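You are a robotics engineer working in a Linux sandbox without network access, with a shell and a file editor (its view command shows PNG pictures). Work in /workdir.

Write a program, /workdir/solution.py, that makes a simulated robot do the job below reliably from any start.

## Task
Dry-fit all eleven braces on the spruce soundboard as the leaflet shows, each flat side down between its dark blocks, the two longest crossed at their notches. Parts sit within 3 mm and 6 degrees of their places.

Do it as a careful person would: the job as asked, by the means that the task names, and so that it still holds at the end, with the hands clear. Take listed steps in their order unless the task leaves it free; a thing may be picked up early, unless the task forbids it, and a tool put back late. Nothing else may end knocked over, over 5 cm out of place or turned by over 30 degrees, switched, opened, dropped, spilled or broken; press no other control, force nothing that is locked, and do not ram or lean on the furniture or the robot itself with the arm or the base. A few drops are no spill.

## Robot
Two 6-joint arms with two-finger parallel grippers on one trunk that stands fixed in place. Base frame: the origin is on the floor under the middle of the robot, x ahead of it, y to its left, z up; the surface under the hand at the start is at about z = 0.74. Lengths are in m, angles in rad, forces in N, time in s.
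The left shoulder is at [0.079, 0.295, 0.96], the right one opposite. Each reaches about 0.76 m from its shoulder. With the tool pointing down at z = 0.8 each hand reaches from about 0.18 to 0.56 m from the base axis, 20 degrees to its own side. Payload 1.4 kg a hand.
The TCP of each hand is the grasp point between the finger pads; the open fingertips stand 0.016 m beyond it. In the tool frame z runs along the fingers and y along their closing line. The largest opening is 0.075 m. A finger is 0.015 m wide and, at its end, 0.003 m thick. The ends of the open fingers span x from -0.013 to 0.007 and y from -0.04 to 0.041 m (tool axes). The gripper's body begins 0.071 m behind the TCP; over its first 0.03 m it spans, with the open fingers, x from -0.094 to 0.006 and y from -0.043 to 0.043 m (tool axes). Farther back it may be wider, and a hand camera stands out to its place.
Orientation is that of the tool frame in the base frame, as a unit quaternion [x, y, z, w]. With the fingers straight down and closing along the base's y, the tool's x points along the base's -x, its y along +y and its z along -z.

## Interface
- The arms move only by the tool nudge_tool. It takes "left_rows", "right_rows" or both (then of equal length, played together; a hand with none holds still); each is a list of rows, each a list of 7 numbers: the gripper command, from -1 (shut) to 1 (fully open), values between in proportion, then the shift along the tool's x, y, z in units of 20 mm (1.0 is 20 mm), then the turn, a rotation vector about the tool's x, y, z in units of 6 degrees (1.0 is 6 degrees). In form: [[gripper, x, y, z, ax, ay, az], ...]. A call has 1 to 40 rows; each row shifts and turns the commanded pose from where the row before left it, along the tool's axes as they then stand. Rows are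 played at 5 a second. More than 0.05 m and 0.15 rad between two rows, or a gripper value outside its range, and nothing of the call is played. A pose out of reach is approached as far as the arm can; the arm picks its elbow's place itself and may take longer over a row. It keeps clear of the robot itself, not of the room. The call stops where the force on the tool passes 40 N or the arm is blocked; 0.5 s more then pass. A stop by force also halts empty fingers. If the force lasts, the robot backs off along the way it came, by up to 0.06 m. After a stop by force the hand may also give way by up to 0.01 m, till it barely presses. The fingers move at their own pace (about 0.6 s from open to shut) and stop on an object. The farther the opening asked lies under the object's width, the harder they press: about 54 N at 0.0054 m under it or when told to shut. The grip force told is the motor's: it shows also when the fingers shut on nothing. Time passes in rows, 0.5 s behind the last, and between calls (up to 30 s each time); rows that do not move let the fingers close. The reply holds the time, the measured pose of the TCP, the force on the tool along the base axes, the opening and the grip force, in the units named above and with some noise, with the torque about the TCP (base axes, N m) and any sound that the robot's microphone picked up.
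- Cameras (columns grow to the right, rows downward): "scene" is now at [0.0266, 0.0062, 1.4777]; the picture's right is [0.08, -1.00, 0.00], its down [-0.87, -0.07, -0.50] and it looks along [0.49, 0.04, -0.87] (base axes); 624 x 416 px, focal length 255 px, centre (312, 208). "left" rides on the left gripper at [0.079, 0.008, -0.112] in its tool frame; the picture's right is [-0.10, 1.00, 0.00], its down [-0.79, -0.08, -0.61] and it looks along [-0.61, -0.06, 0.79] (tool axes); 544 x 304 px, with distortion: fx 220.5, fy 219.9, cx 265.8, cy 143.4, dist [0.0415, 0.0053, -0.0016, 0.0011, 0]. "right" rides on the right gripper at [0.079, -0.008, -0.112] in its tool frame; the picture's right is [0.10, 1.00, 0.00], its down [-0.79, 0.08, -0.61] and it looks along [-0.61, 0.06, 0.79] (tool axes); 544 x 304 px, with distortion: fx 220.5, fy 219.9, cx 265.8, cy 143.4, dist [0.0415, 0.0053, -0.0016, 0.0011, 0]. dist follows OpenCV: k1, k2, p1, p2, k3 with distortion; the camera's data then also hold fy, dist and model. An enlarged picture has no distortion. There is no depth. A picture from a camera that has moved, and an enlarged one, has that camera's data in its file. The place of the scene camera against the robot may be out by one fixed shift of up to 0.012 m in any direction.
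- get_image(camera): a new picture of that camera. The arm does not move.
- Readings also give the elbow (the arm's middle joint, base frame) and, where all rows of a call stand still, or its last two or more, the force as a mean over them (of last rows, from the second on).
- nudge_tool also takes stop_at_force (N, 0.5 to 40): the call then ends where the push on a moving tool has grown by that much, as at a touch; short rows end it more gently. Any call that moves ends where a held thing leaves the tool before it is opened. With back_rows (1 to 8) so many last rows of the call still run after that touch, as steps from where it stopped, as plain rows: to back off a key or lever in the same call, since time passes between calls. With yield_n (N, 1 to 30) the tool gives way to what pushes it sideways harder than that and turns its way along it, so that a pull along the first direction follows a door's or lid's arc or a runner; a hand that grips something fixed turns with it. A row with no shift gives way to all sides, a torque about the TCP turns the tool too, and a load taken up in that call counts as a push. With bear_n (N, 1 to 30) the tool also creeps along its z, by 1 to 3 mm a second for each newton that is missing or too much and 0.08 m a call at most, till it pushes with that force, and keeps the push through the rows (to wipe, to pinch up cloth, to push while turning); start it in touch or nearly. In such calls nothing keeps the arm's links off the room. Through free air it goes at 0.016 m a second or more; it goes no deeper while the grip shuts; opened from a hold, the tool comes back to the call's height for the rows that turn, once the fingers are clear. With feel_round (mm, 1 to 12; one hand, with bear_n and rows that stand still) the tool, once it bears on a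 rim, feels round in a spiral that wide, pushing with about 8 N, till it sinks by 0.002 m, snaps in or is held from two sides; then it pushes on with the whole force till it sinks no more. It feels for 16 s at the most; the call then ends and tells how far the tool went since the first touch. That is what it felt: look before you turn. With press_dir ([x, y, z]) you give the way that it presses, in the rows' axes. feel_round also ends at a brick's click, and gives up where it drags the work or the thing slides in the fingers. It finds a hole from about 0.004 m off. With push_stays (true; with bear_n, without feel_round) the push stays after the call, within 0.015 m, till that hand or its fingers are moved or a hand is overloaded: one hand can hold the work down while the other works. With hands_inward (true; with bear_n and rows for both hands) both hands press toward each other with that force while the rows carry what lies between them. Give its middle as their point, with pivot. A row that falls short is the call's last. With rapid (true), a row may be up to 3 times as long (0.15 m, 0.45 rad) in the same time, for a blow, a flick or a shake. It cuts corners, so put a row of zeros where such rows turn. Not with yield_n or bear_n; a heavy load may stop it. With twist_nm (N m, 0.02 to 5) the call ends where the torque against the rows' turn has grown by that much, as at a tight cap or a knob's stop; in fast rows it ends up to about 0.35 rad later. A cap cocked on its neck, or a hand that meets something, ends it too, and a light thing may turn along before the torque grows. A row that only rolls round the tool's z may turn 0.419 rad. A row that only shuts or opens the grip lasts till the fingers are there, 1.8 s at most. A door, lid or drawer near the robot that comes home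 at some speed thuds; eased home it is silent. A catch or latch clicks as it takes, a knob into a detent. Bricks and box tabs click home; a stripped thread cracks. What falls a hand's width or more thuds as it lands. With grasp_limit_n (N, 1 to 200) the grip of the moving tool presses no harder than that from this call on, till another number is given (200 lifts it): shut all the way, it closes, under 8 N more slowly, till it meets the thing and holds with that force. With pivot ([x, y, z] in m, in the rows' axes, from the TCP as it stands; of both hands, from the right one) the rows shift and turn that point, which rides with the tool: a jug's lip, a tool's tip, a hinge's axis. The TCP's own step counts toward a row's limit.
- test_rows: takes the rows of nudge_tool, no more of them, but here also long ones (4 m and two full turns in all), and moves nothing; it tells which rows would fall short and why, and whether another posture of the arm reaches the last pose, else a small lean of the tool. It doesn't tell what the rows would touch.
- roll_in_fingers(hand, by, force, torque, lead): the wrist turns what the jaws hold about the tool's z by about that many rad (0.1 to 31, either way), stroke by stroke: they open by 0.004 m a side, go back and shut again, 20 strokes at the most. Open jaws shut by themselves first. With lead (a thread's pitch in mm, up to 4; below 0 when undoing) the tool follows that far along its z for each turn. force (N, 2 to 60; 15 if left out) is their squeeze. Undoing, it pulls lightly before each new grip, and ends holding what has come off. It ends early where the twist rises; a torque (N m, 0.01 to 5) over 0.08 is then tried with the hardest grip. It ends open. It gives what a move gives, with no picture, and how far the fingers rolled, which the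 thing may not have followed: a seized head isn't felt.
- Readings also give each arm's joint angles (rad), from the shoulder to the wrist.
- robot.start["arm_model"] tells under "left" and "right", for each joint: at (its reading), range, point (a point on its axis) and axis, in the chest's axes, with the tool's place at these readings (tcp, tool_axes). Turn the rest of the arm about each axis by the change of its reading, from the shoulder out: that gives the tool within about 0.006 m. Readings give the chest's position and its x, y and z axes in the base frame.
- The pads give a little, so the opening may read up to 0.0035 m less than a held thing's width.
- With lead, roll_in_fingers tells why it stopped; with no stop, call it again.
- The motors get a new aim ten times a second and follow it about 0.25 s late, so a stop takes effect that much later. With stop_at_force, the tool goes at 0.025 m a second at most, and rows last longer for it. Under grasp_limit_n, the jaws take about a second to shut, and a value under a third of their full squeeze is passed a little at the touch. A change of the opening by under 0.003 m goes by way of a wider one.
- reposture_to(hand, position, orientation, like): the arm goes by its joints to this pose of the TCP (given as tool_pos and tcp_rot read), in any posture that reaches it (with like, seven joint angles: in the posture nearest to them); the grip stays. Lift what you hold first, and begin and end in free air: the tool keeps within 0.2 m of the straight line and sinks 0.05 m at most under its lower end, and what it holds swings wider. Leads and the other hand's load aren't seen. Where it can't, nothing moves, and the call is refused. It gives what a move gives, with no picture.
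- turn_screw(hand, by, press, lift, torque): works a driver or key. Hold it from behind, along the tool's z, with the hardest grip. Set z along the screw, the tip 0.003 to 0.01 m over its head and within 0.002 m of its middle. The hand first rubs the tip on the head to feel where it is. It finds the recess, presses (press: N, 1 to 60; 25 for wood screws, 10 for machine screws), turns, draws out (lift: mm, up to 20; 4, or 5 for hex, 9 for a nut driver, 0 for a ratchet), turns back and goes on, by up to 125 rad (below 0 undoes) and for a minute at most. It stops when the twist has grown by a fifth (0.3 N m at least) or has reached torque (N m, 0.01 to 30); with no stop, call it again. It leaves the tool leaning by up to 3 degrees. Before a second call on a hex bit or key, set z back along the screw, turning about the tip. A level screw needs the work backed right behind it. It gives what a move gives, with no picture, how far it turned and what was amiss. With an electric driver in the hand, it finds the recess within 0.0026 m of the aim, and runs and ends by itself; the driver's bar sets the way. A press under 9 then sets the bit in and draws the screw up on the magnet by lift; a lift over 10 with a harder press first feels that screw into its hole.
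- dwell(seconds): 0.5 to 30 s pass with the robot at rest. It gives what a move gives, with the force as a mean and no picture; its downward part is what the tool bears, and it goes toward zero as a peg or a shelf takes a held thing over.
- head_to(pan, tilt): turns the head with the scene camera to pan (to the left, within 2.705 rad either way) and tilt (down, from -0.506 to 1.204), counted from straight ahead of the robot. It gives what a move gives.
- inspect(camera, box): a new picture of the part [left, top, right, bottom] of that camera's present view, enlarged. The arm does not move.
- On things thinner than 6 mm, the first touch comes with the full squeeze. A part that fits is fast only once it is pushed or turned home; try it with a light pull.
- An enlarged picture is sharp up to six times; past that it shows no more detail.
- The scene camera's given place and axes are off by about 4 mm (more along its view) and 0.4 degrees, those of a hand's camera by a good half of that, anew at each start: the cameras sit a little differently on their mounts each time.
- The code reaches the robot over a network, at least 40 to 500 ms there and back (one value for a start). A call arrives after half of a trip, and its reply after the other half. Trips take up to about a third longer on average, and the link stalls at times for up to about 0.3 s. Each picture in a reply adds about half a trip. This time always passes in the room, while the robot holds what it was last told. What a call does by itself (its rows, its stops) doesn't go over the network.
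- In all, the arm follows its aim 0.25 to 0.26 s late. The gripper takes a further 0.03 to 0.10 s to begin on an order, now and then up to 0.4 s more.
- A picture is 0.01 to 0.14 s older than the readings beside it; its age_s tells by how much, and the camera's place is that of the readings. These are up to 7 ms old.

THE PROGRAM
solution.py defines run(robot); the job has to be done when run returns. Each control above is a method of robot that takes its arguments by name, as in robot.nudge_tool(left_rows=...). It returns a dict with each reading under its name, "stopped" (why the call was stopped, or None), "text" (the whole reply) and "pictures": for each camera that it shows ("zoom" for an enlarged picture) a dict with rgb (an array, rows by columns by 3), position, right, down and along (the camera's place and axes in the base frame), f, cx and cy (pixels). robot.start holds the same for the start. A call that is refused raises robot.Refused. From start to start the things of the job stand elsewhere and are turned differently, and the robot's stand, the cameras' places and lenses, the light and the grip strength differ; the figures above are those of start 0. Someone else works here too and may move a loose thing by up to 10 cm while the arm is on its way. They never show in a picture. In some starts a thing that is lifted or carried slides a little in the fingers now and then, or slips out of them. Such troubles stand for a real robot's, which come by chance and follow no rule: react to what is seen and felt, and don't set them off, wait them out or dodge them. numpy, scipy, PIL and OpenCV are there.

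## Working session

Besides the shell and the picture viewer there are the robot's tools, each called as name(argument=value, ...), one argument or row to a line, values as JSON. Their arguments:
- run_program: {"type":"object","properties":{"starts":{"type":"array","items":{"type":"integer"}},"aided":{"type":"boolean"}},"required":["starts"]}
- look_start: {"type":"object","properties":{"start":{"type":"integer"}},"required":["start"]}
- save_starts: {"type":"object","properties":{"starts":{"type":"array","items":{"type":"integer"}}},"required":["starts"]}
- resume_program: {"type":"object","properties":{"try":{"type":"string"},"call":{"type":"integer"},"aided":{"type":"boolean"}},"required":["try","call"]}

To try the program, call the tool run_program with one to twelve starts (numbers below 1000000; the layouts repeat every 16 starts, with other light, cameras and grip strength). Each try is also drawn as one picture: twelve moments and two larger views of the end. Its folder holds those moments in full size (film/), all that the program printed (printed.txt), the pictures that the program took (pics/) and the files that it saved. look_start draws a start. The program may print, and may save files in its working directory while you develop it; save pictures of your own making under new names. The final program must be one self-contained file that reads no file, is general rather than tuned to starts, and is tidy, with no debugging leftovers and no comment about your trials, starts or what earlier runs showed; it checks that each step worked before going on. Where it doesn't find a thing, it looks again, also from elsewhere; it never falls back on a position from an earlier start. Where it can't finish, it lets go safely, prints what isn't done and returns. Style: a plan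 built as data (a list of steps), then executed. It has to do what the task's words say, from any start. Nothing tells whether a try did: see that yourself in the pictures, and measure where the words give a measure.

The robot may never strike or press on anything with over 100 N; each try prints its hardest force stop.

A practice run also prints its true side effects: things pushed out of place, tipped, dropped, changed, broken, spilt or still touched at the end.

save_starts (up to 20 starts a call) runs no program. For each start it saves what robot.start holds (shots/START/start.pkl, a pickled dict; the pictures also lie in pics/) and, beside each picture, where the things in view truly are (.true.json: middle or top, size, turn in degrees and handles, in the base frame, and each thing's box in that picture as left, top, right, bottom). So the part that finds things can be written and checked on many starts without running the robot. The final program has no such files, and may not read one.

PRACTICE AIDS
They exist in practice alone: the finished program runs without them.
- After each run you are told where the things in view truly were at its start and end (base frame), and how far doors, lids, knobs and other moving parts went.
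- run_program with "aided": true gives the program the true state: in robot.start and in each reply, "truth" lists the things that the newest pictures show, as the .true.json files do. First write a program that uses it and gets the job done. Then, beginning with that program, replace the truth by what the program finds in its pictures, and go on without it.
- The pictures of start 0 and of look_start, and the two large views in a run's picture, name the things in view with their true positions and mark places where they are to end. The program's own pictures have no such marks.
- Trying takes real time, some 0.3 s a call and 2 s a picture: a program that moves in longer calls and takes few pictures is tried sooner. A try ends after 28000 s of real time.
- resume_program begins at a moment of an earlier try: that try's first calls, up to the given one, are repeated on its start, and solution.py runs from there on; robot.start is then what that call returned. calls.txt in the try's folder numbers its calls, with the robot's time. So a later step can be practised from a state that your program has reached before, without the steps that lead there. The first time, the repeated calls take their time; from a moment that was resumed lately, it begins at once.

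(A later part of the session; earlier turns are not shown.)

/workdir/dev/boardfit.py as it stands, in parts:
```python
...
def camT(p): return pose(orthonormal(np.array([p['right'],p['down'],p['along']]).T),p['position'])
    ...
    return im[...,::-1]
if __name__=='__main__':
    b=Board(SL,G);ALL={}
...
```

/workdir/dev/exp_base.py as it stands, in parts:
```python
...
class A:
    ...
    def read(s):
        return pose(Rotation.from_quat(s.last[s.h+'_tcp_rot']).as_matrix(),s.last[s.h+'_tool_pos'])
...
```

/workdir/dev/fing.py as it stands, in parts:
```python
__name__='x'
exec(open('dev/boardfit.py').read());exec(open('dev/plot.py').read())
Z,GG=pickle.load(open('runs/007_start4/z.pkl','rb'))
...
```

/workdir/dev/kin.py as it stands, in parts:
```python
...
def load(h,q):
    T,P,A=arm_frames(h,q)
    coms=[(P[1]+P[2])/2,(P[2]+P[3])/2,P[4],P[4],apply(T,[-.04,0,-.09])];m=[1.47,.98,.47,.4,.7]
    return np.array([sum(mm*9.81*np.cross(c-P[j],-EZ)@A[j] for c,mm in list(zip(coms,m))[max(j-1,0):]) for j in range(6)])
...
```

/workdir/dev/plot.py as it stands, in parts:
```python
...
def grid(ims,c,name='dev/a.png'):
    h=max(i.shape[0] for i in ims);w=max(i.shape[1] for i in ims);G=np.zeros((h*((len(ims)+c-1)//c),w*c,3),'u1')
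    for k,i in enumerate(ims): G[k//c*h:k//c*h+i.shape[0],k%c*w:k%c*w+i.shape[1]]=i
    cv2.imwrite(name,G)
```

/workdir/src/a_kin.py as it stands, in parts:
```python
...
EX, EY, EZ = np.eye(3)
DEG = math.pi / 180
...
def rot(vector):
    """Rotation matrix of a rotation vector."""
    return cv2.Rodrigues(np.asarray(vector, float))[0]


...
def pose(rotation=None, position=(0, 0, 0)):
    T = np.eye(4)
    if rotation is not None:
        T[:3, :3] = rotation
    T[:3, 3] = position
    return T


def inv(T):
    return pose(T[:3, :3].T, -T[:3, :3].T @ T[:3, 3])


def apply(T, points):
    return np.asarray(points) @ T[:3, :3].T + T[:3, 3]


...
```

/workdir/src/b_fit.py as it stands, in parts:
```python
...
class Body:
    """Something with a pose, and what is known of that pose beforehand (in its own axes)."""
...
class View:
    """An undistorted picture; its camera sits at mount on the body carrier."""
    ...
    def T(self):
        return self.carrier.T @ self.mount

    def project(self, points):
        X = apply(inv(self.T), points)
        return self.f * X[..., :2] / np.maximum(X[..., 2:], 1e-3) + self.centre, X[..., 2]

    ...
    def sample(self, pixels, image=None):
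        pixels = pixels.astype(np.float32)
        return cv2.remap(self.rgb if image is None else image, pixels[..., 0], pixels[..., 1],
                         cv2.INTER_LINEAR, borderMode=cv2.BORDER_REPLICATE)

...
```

```bash
cd /workdir && cat dev/exp_base.py && cat dev/exp4.py && cat dev/plot.py dev/mont.py dev/tab.py
```

```text
import pickle,time
class A:
    def __init__(s,robot,h):
        s.r=robot;s.h=h;s.last=robot.start;s.cmd=s.read();s.g=1.;s.dec=2
        s.sync(s.cmd)
    def read(s):
        return pose(Rotation.from_quat(s.last[s.h+'_tcp_rot']).as_matrix(),s.last[s.h+'_tool_pos'])
    def sync(s,T):
        s.last=s.r.reposture_to(hand=s.h,position=T[:3,3].tolist(),orientation=Rotation.from_matrix(T[:3,:3]).as_quat().tolist(),like=[float(x) for x in joints_as_read(s.h,inverse(s.h,T)[0])]);s.cmd=T
    def play(s,Ts,**kw):
        for i in range(0,len(Ts),40):
            rows=[]
            for T in Ts[i:i+40]:
                U=np.array([.02]*3+[6*DEG]*3);d=np.round(offset(s.cmd,T)/U,s.dec);rows.append([s.g]+d.tolist());s.cmd=s.cmd@step(d*U)
            s.last=s.r.nudge_tool(**{s.h+'_rows':rows},**kw)
            if s.last['stopped']: print('STOP',s.last['stopped']);return
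    def line(s,T,v=.03,**kw):
        d=offset(s.cmd,T);n=int(max(np.linalg.norm(d[:3])/v,np.linalg.norm(d[3:])/.13))+1
        s.play([between(s.cmd,T,(i+1)/n) for i in range(n)],**kw)
    def pic(s,box=None):
        if box is None: return s.r.get_image(camera=s.h)['pictures'][s.h]
        return s.r.inspect(camera=s.h,box=box)['pictures']['zoom']
def szoom(robot,c,P,z=6):
    d=np.array(P)-c['position'];u=c['cx']+c['f']*(d@c['right'])/(d@c['along']);v=c['cy']+c['f']*(d@c['down'])/(d@c['along'])
    u=np.clip(u,312/z,624-312/z);v=np.clip(v,208/z,416-208/z)
    return robot.inspect(camera='scene',box=[float(x) for x in(u-312/z,v-208/z,u+312/z,v+208/z)])['pictures']['zoom']
def strip(r): return {k:v for k,v in r.items() if k not in('pictures','text')}
def camT(p): return pose(orthonormal(np.array([p['right'],p['down'],p['along']]).T),p['position'])
def mosaic(robot,wide,P,f):
    X=apply(inv(camT(wide)),P);c=np.array([wide['cx'],wide['cy']]);size=np.array(wide['rgb'].shape[1::-1]);z=f/wide['f']
    px=np.clip(wide['f']*X[:,:2]/X[:,2:]+c,0,size)*z
    lo,hi=px.min(0),px.max(0);stride=size-8;n=np.maximum(np.ceil((hi-lo-8)/stride),1).astype(int)
    span=np.minimum(n*stride+8,np.floor(size*z)).astype(int);o=np.round(np.clip((lo+hi-span)/2,0,np.floor(size*z)-span))
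    rgb=np.zeros((span[1],span[0],3),'u1');C=c*z-o
    for x in np.round(np.linspace(0,span[0]-size[0],n[0])):
        for y in np.round(np.linspace(0,span[1]-size[1],n[1])):
            a=o+[x,y];p=robot.inspect(camera='scene',box=(np.r_[a,a+size]/z).tolist())['pictures']['zoom'];k=f/p['f']
            M=np.array([[k,0,C[0]-.5-k*(p['cx']-.5)],[0,k,C[1]-.5-k*(p['cy']-.5)]]);LOG.append(M)
            cv2.warpAffine(p['rgb'],M,tuple(span.tolist()),rgb,cv2.INTER_LINEAR,cv2.BORDER_TRANSPARENT)
    return dict(wide,rgb=rgb,f=f,cx=C[0],cy=C[1])
LOG=[]
def run(robot):
    rng=np.random.default_rng(1)
    arms={h:A(robot,h) for h in HANDS}
    park=lambda h:pose(tool_turn(SIDE[h]*1.4),[.1,SIDE[h]*.56,.97])
    def jm(a,T):
        q0=inverse(a.h,a.cmd)[0];q=inverse(a.h,T)[0];m=int(np.abs(q-q0).sum()/.1)+2
        Ts=[forward(a.h,q0+(q-q0)*(i+1)/m) for i in range(m)]
        if min(t[2,3] for t in Ts)<.815: return False
        a.play(Ts);return True
    for h in HANDS: jm(arms[h],park(h))
    robot.head_to(pan=0,tilt=1.0)
    r=robot.get_image(camera='scene');c=r['pictures']['scene']
    out=dict(wide=c,truth=r['truth']+robot.start['truth'],mosaic=mosaic(robot,c,[[x,y,.75] for x in(.21,.88) for y in(-.73,.73)],1200.),log=LOG,side=[])
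    if round(c['f']) in (270,271,248,249,302):
      for h in HANDS:
        a=arms[h]
        for t in robot.start['truth']:
            if 'board' in t['name'] or 'leaf' in t['name']: continue
            P=np.array(t['centre']);L=t['size'][0];best=None
            for i in range(1500):
                hd=t['yaw']*DEG+rng.choice([-1,1])*1.57+rng.uniform(-.3,.3);d=rng.uniform(.08,.22)+L*.2
                T=pose(tool_turn(hd,.72),[P[0]-d*np.cos(hd),P[1]-d*np.sin(hd),.83]);q,st=inverse(h,T)
                if st>.01 and joint_room(q)>.05 and .22<T[0,3]<.56 and apply(T,WRIST_IN_TOOL)[0]>.2 and abs(T[1,3])<.55 and (best is None or d>best[0]): best=d,T
            if best is None or not jm(a,shifted(best[1],[0,0,.02])): continue
            a.line(best[1]);f=a.pic([0,0,544,304]);X=apply(inv(camT(f)),P);u,v=220.5*X[:2]/X[2]+[265.8,143.4];z=min(5,544/(220*(L/X[2]+.18)))
            u=np.clip(u,272/z,544-272/z);v=np.clip(v,152/z,304-152/z)
            out['side'].append((t,f,a.pic([float(x) for x in(u-272/z,v-152/z,u+272/z,v+152/z)])));a.line(shifted(best[1],[0,0,.03]))
        jm(a,park(h))
    pickle.dump(out,open('sv.pkl','wb'))
    robot.head_to(pan=0,tilt=-.4)
import cv2,numpy as np
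def plot(series,w=400,h=300,title='',lines=True,lim=None):
    im=np.full((h,w,3),255,'u1');X=np.concatenate([s[0] for s in series]);Y=np.concatenate([s[1] for s in series])
    x0,x1,y0,y1=lim or (X.min(),X.max(),Y.min(),Y.max())
    f=lambda x,y:(int(10+(w-20)*(x-x0)/(x1-x0+1e-12)),int(h-10-(h-35)*(y-y0)/(y1-y0+1e-12)))
    cv2.line(im,f(x0,0),f(x1,0),(200,200,200));cv2.line(im,f(0,y0),f(0,y1),(200,200,200))
    for s,c in zip(series,[(200,0,0),(0,0,220),(0,150,0),(0,140,200),(160,0,160),(0,0,0)]*9):
        p=[f(x,y) for x,y in zip(*s)]
        for a,b in zip(p,p[1:]):
            if lines: cv2.line(im,a,b,c,1,cv2.LINE_AA)
            cv2.circle(im,b,2 if lines else 1,c,-1)
    cv2.putText(im,'%s x[%.1f %.1f] y[%.1f %.1f]'%(title,x0,x1,y0,y1),(5,14),0,.45,(0,0,0));return im
def grid(ims,c,name='dev/a.png'):
    h=max(i.shape[0] for i in ims);w=max(i.shape[1] for i in ims);G=np.zeros((h*((len(ims)+c-1)//c),w*c,3),'u1')
    for k,i in enumerate(ims): G[k//c*h:k//c*h+i.shape[0],k%c*w:k%c*w+i.shape[1]]=i
    cv2.imwrite(name,G)
import sys
from PIL import Image
out=sys.argv[1]; cols=int(sys.argv[2]); sc=float(sys.argv[3]); fs=sys.argv[4:]
ims=[Image.open(f).convert('RGB') for f in fs]
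ims=[m.resize((int(m.width*sc),int(m.height*sc)),Image.LANCZOS) for m in ims]
w=max(m.width for m in ims);h=max(m.height for m in ims)
W=Image.new('RGB',(w*cols,h*((len(ims)+cols-1)//cols)))
for i,m in enumerate(ims): W.paste(m,(w*(i%cols),h*(i//cols)))
W.save(out)
import json,glob
for s in range(16):
    th={}
    for c in ['scene','left','right']:
        for t in json.load(open(f'shots/{s}/pics/000_{c}.true.json'))['things']:
            th[(t['name'],tuple(t['centre']))]=t
    print('--',s)
    for k,t in sorted(th.items()):
        ex={a:b for a,b in t.items() if a not in('name','centre','size','yaw','tilt','foot_top_z','box')}
        print(f"{t['name'][:18]:18s}",t['centre'],t['size'],t['yaw'],t['tilt'],ex if ex else '')
```

```bash
cd /workdir && rm dev/all.pkl && python3 -c "
import pickle,cv2,numpy as np
for s in range(16):
    D=pickle.load(open('runs/%s_start%d/sv.pkl'%('008' if s<8 else '009',s),'rb'))
    print(s,D['mosaic']['rgb'].shape,round(D['wide']['f']),len(D['log']),len(D['side']),len(D['truth']))
    if s in(3,12): cv2.imwrite('dev/m%d.png'%s,D['mosaic']['rgb'][...,::-1])
print(D['log'][:3]);print(D['truth'][:3])
"; cat dev/kin2.py; cat dev/kin.py
```

```text
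0 (824, 2472, 3) 255 8 0 27
1 (824, 2472, 3) 268 8 0 25
2 (824, 2472, 3) 270 8 19 25
3 (824, 2472, 3) 240 8 0 24
4 (824, 2340, 3) 320 8 0 25
5 (824, 2472, 3) 286 8 0 24
6 (824, 2360, 3) 317 8 0 26
7 (824, 2472, 3) 272 8 0 24
8 (824, 2472, 3) 235 8 0 25
9 (824, 2472, 3) 243 8 0 26
10 (824, 2472, 3) 234 8 0 26
11 (824, 2472, 3) 242 8 0 24
12 (824, 2452, 3) 305 8 0 25
13 (824, 2472, 3) 249 8 17 25
14 (824, 2472, 3) 302 8 20 26
15 (824, 2472, 3) 258 8 0 27
[array([[ 0.99991667,  0.        , -0.21954834],
       [ 0.        ,  0.99991667,  0.05021528]]), array([[ 9.99916674e-01,  0.00000000e+00, -2.19548342e-01],
       [ 0.00000000e+00,  9.99916674e-01,  4.07916226e+02]]), array([[9.99916674e-01, 0.00000000e+00, 6.15829114e+02],
       [0.00000000e+00, 9.99916674e-01, 5.02152792e-02]])]
[{'name': 'long cross brace', 'centre': [0.401, 0.284, 0.758], 'size': [0.308, 0.008, 0.016], 'yaw': -6.0, 'tilt': 0, 'foot_top_z': [0.75, 0.766]}, {'name': 'thick shoulder bar', 'centre': [0.458, 0.326, 0.758], 'size': [0.196, 0.012, 0.017], 'yaw': -6.0, 'tilt': 0, 'foot_top_z': [0.75, 0.767]}, {'name': 'short finger brace', 'centre': [0.292, 0.344, 0.756], 'size': [0.047, 0.006, 0.012], 'yaw': -6.0, 'tilt': 0, 'foot_top_z': [0.75, 0.762]}]
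src=open('dev/kin.py').read();exec(src[:src.index('for (s,h),L')])
for (s,h),L in out.items():
    if h=='scene' or s>100: continue
    B=np.array({0:[.405,.05,.76],4:[.455,0,.76],12:[.505,-.05,.76]}[s])
    L=[l for l in L if l[5]>200 and l[6]>.9]
    Ts=[pose(Rotation.from_quat(l[1][h+'_tcp_rot']).as_matrix(),l[1][h+'_tool_pos']) for l in L]
    M0=inv(Ts[0])@L[0][2];M=M0@step(np.mean([offset(M0,inv(T)@l[2]) for T,l in zip(Ts,L)],0))
    Q=np.array([inverse(h,l[2]@inv(M))[0] for l in L]);Qc=np.array([inverse(h,l[0])[0] for l in L]);tau=np.array([load(h,q) for q in Q])
    S=pose(None,SHOULDER_AT*[1,SIDE[h],1]);print(s,h,L[5][1]['chest axes'],L[5][1]['chest position'],tau.mean(0)*10,tau.std(0)*10)
    def res(x,use):
        x=x*use
        return np.array([offset(pose(l[3][:3,:3],B+(l[3][:3,3]-B)*(1+x[36]))@inv(M),S@step(x[:6])@inv(S)@forward(h,q+x[6:12]+x[12:18]*t+x[18:24]*np.tanh((qc-q)/.004)+x[30:36]*np.tanh(t/.03))@step(x[24:30])) for q,qc,t,l in zip(Q,Qc,tau,L)])
    for name,offs in(('all',[]),('notilt',[3,4]),('neither',[3,4,36])):
        use=np.ones(37);use[offs+[5]]=0
        pr=np.repeat([.02,.05,.02,.01,.003,.01,.02],6)[:37]
        x=least_squares(lambda x:np.r_[(res(x,use)/([3e-4]*3+[1.2e-3]*3)).ravel(),x/pr],np.zeros(37),max_nfev=5).x
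        print('  ',name,np.round(res(x,use).std(0)*1e4),x[:12]*1e3,x[13:17]*1e3,x[24:30]*1e3,x[36:]*1e3)
import pickle
exec(open('src/a_kin.py').read())
from scipy.optimize import least_squares
np.set_printoptions(precision=1,suppress=True,linewidth=170,sign=' ')
out=pickle.load(open('dev/pnp.pkl','rb'))
def load(h,q):
    T,P,A=arm_frames(h,q)
    coms=[(P[1]+P[2])/2,(P[2]+P[3])/2,P[4],P[4],apply(T,[-.04,0,-.09])];m=[1.47,.98,.47,.4,.7]
    return np.array([sum(mm*9.81*np.cross(c-P[j],-EZ)@A[j] for c,mm in list(zip(coms,m))[max(j-1,0):]) for j in range(6)])
for (s,h),L in out.items():
    if h=='scene':
        print(s,h,np.mean([offset(l[2],l[3]) for l in L],0)*1e3,np.std([offset(l[2],l[3]) for l in L],0)*1e3);continue
    if s>100: continue
    L=[l for l in L if l[5]>200 and l[6]>.9]
    Ts=[pose(Rotation.from_quat(l[1][h+'_tcp_rot']).as_matrix(),l[1][h+'_tool_pos']) for l in L]
    M0=inv(Ts[0])@L[0][2];M=M0@step(np.mean([offset(M0,inv(T)@l[2]) for T,l in zip(Ts,L)],0))
    Q=np.array([inverse(h,l[2]@inv(M))[0] for l in L]);Qc=np.array([inverse(h,l[0])[0] for l in L]);tau=np.array([load(h,q) for q in Q])
    raw=np.array([offset(l[2]@inv(M),l[3]@inv(M)) for l in L])*1e3
    print(s,h,len(L),'raw',raw.mean(0),raw.std(0))
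    def res(x,use):
        x=x*use
        return np.array([offset(l[3]@inv(M),step(x[:6])@forward(h,q+x[6:12]+x[12:18]*t+x[18:24]*np.tanh((qc-q)/.004)+x[30:36]*np.tanh(t/.03)+x[36:42]*np.sin(q)+x[42:48]*np.cos(q))@step(x[24:30])) for q,qc,t,l in zip(Q,Qc,tau,L)])
    for name,blocks in(('off',[0,1,4]),('sag',[0,1,2,4]),('lash',[0,1,2,3,4,5]),('sin',[0,1,2,3,4,5,6,7])):
        use=np.isin(np.arange(48)//6,blocks)
        pr=np.repeat([.003,.05,.02,.01,.003,.01,.02,.02],6)
        x=least_squares(lambda x:np.r_[(res(x,use)/([3e-4]*3+[1.5e-3]*3)).ravel(),x/pr],np.zeros(48),max_nfev=5).x
        print('  ',name,res(x,use).std(0)*1e3)
        if name in('lash','sin'): print('     ',*[str(x[6*k:6*k+6]*1e3) for k in blocks])
```

View /workdir/dev/m12.png

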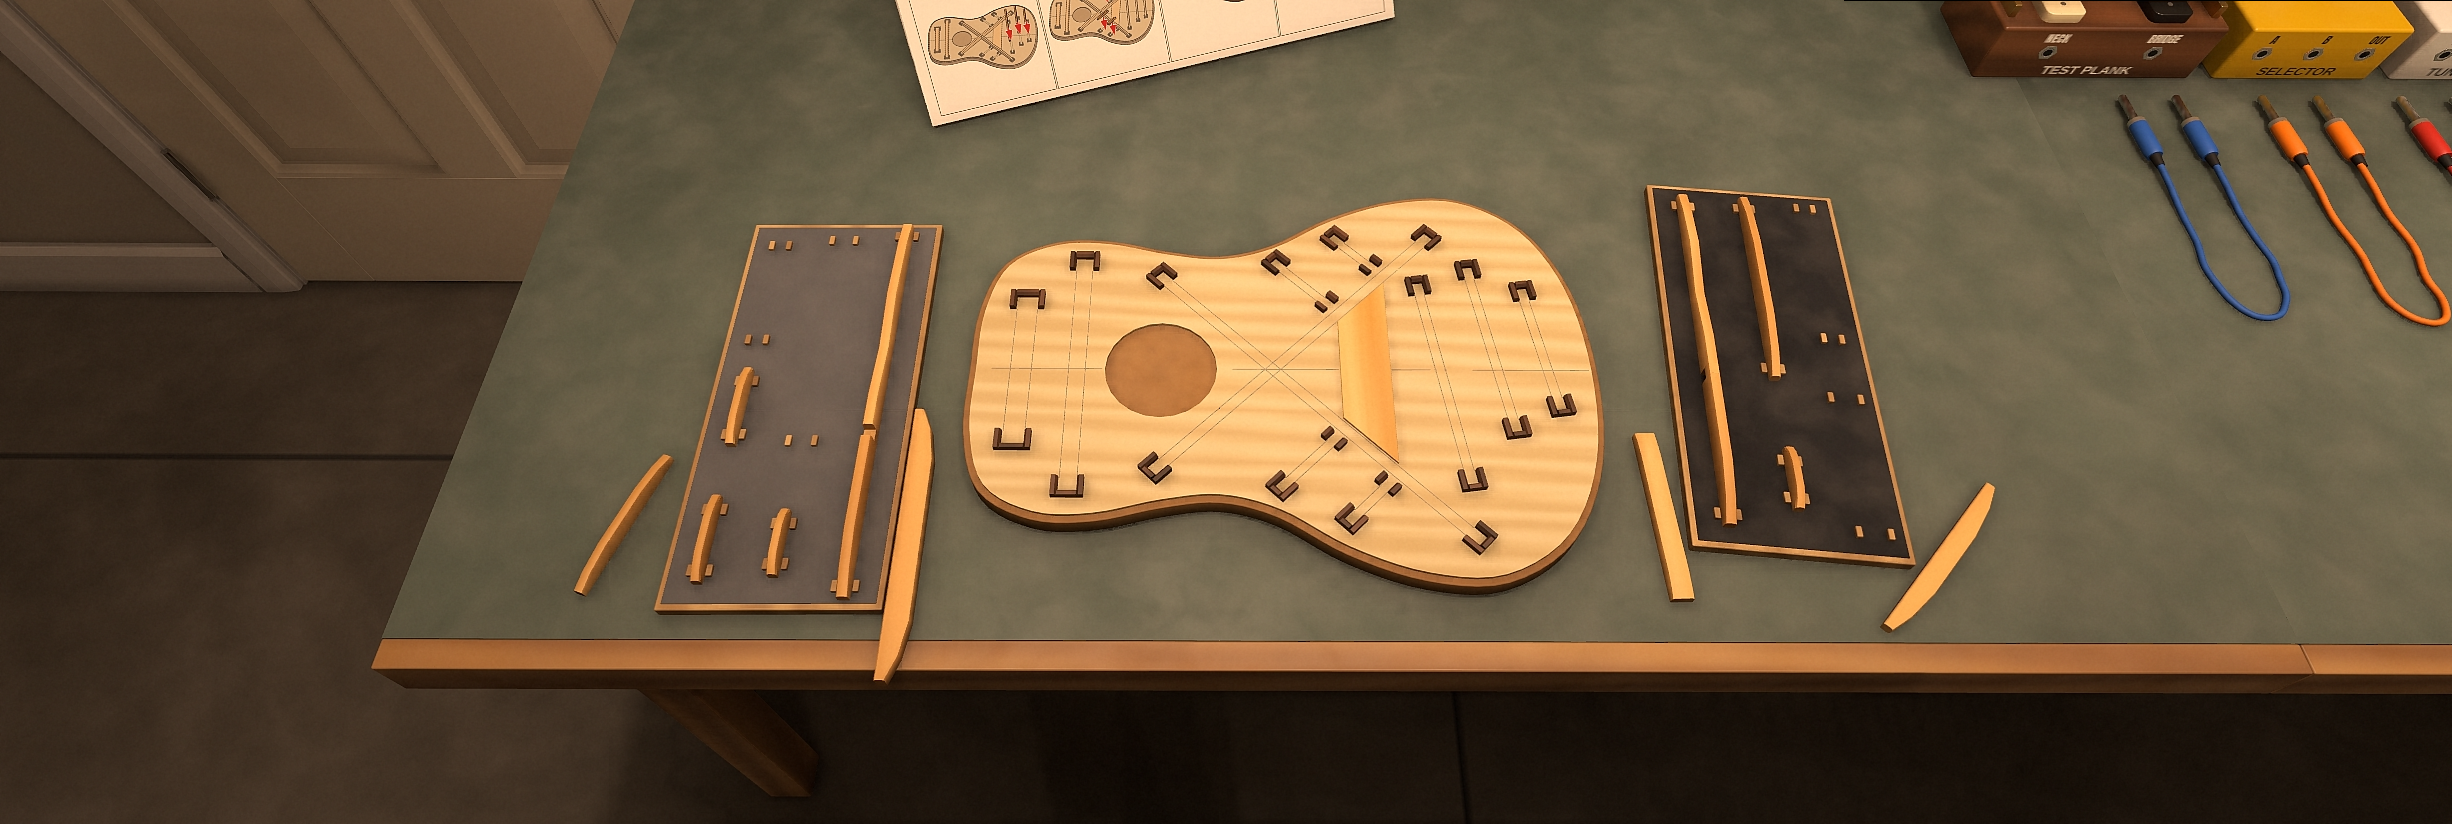

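```bash
cd /workdir && cat > dev/side.py <<'E'
import pickle,cv2,numpy as np,sys
sys.path.insert(0,'dev');from plot import *
ims=[]
for s in(2,13,14):
    D=pickle.load(open('runs/%s_start%d/sv.pkl'%('008' if s<8 else '009',s),'rb'))
    for i,(t,f,z) in enumerate(D['side']):
        im=cv2.resize(z['rgb'][...,::-1],(280,158),interpolation=cv2.INTER_AREA);cv2.putText(im,'%d.%d %s'%(s,i,t['name']),(3,12),0,.45,(255,255,255));ims.append(im)
grid(ims,7)
E
python3 dev/side.py
```

```text
(no output)
```

View /workdir/dev/a.png

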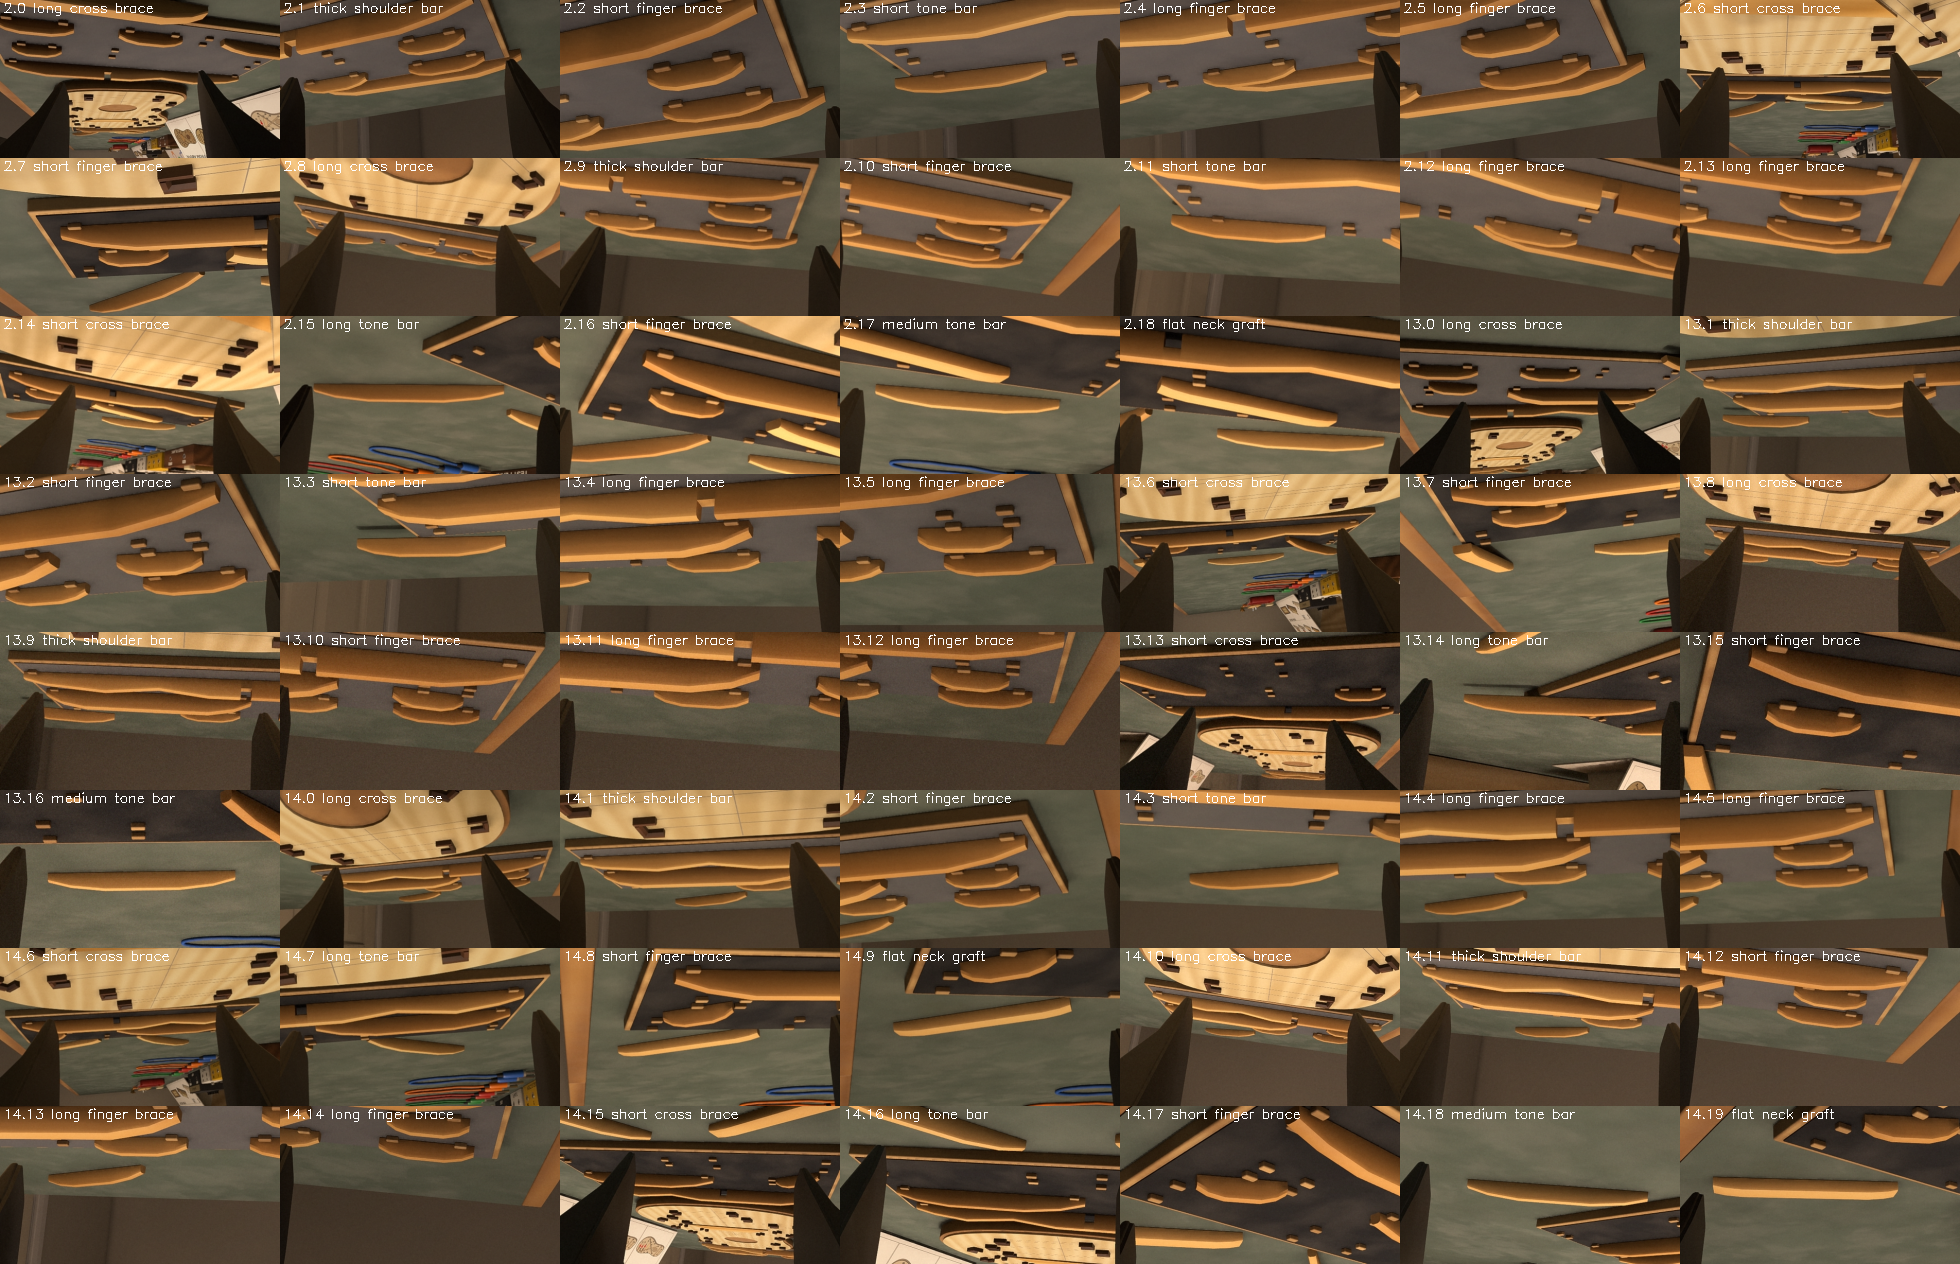

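```bash
cd /workdir && cat > dev/side.py <<'E'
import pickle,cv2,numpy as np,sys
sys.path.insert(0,'dev');from plot import *
exec(open('dev/boardfit.py').read().split("if __name__")[0])
D={s:pickle.load(open('runs/%s_start%d/sv.pkl'%('008' if s<8 else '009',s),'rb')) for s in(2,13,14)}
ims=[]
for s,i in((2,0),(13,0),(13,13),(14,1),(2,15),(13,16),(13,3),(14,19),(2,5),(13,15)):
    t,f,z=D[s]['side'][i];v=View(z,Body(camT(z)));L,W,H=t['size']
    B=pose(rot(t['yaw']*DEG*EZ),np.array(t['centre'])-[0,0,H/2]);sd=np.sign(apply(inv(B),v.T[:3,3])[1])
    xs=np.arange(-.19,.19,.0002);zs=np.arange(.034,-.022,-.0002)
    X,Z=np.meshgrid(xs,zs);P=apply(B,np.stack([X,X*0+sd*W/2,Z],-1))
    im=v.sample(v.project(P)[0]).astype('u1')[...,::-1].copy();cv2.putText(im,t['name'],(3,20),0,.6,(255,255,255));ims.append(im)
grid(ims[:5],1);grid([i[:,475:-475] for i in ims[5:]],2,'dev/b.png')
E
python3 dev/side.py
```

```text
(no output)
```

View /workdir/dev/a.png

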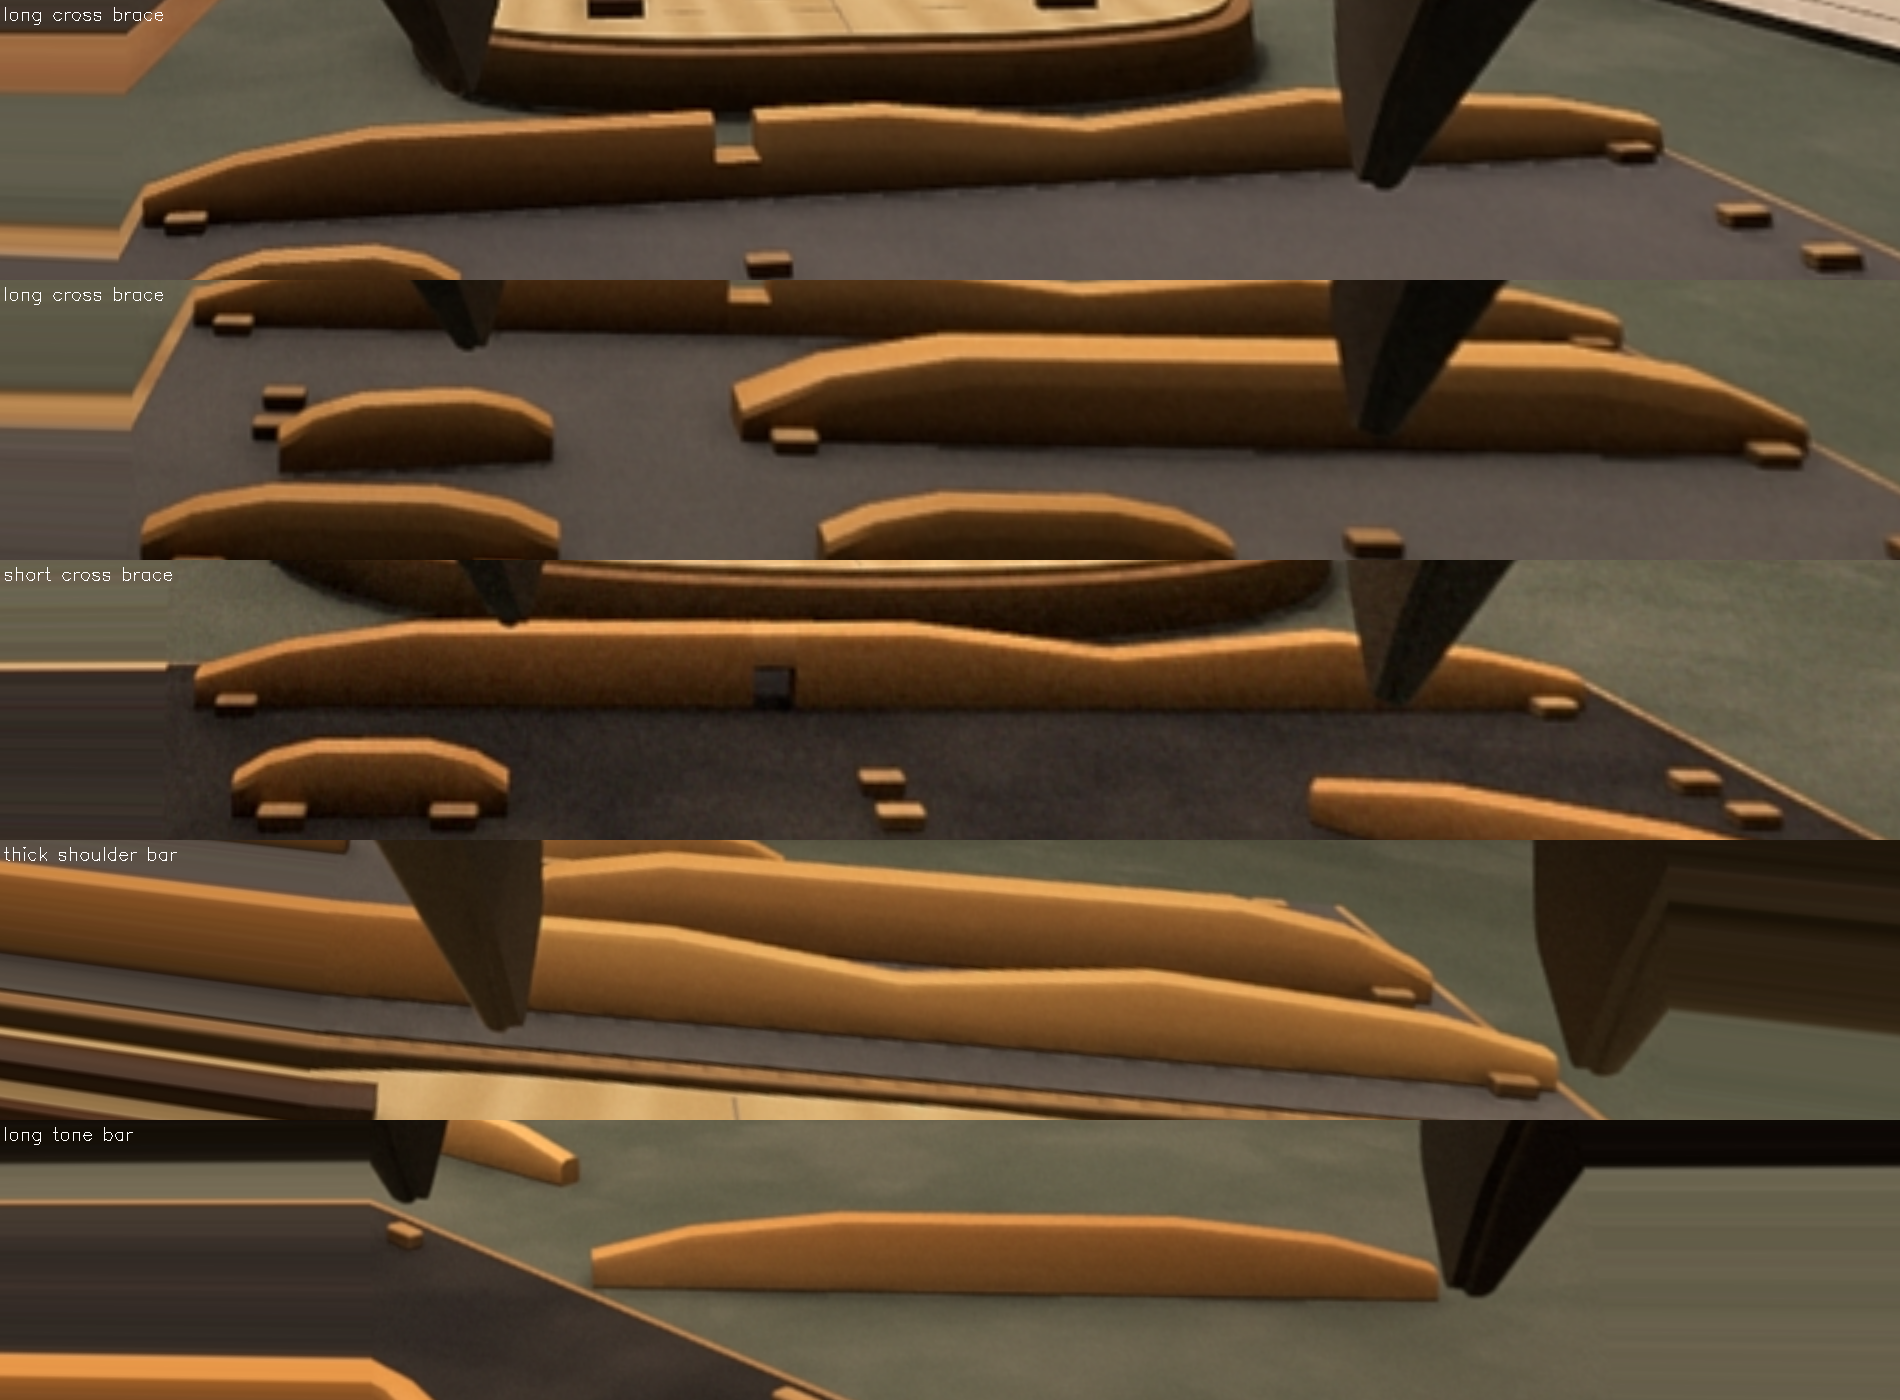

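View /workdir/dev/b.png

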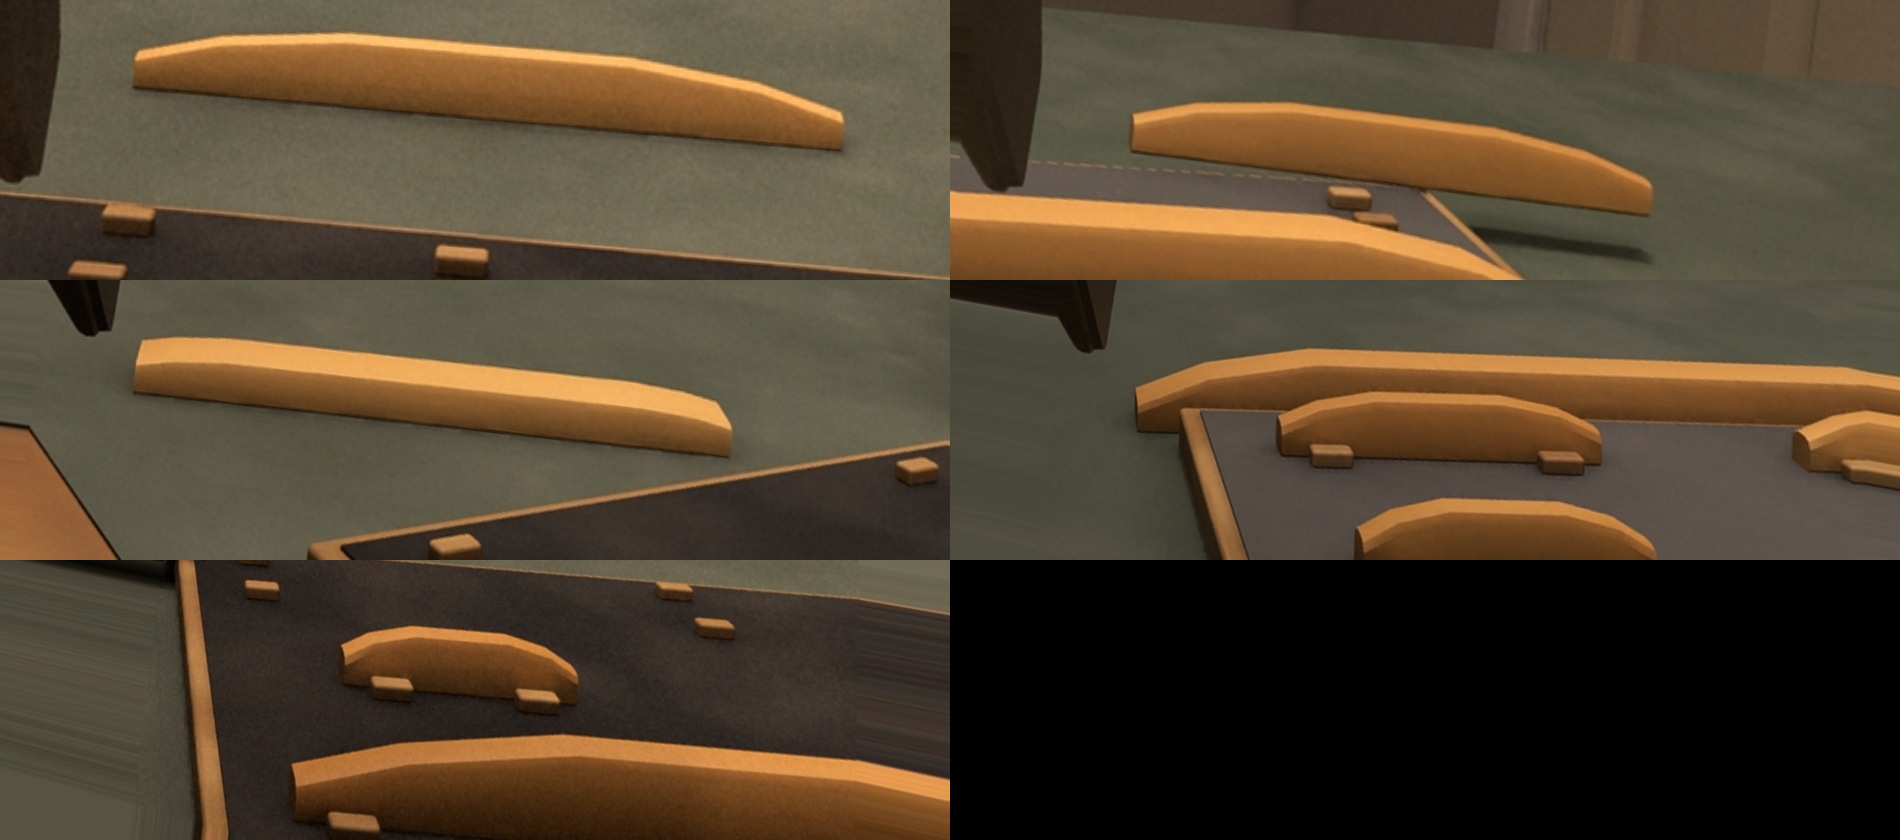

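```bash
cd /workdir && cat > dev/side2.py <<'E'
import pickle,cv2,numpy as np,sys
sys.path.insert(0,'dev');from plot import *
D={s:pickle.load(open('runs/%s_start%d/sv.pkl'%('008' if s<8 else '009',s),'rb')) for s in(2,13,14)}
ims=[]
for s,i in((2,4),(2,12),(13,2),(2,16),(2,18),(13,15)):
    t,f,z=D[s]['side'][i];ims.append(cv2.resize((255*(z['rgb'][::-1,::-1,::-1]/255.)**.7).astype('u1'),None,fx=1.8,fy=1.8,interpolation=cv2.INTER_CUBIC))
grid(ims,2)
E
python3 dev/side2.py
```

```text
(no output)
```

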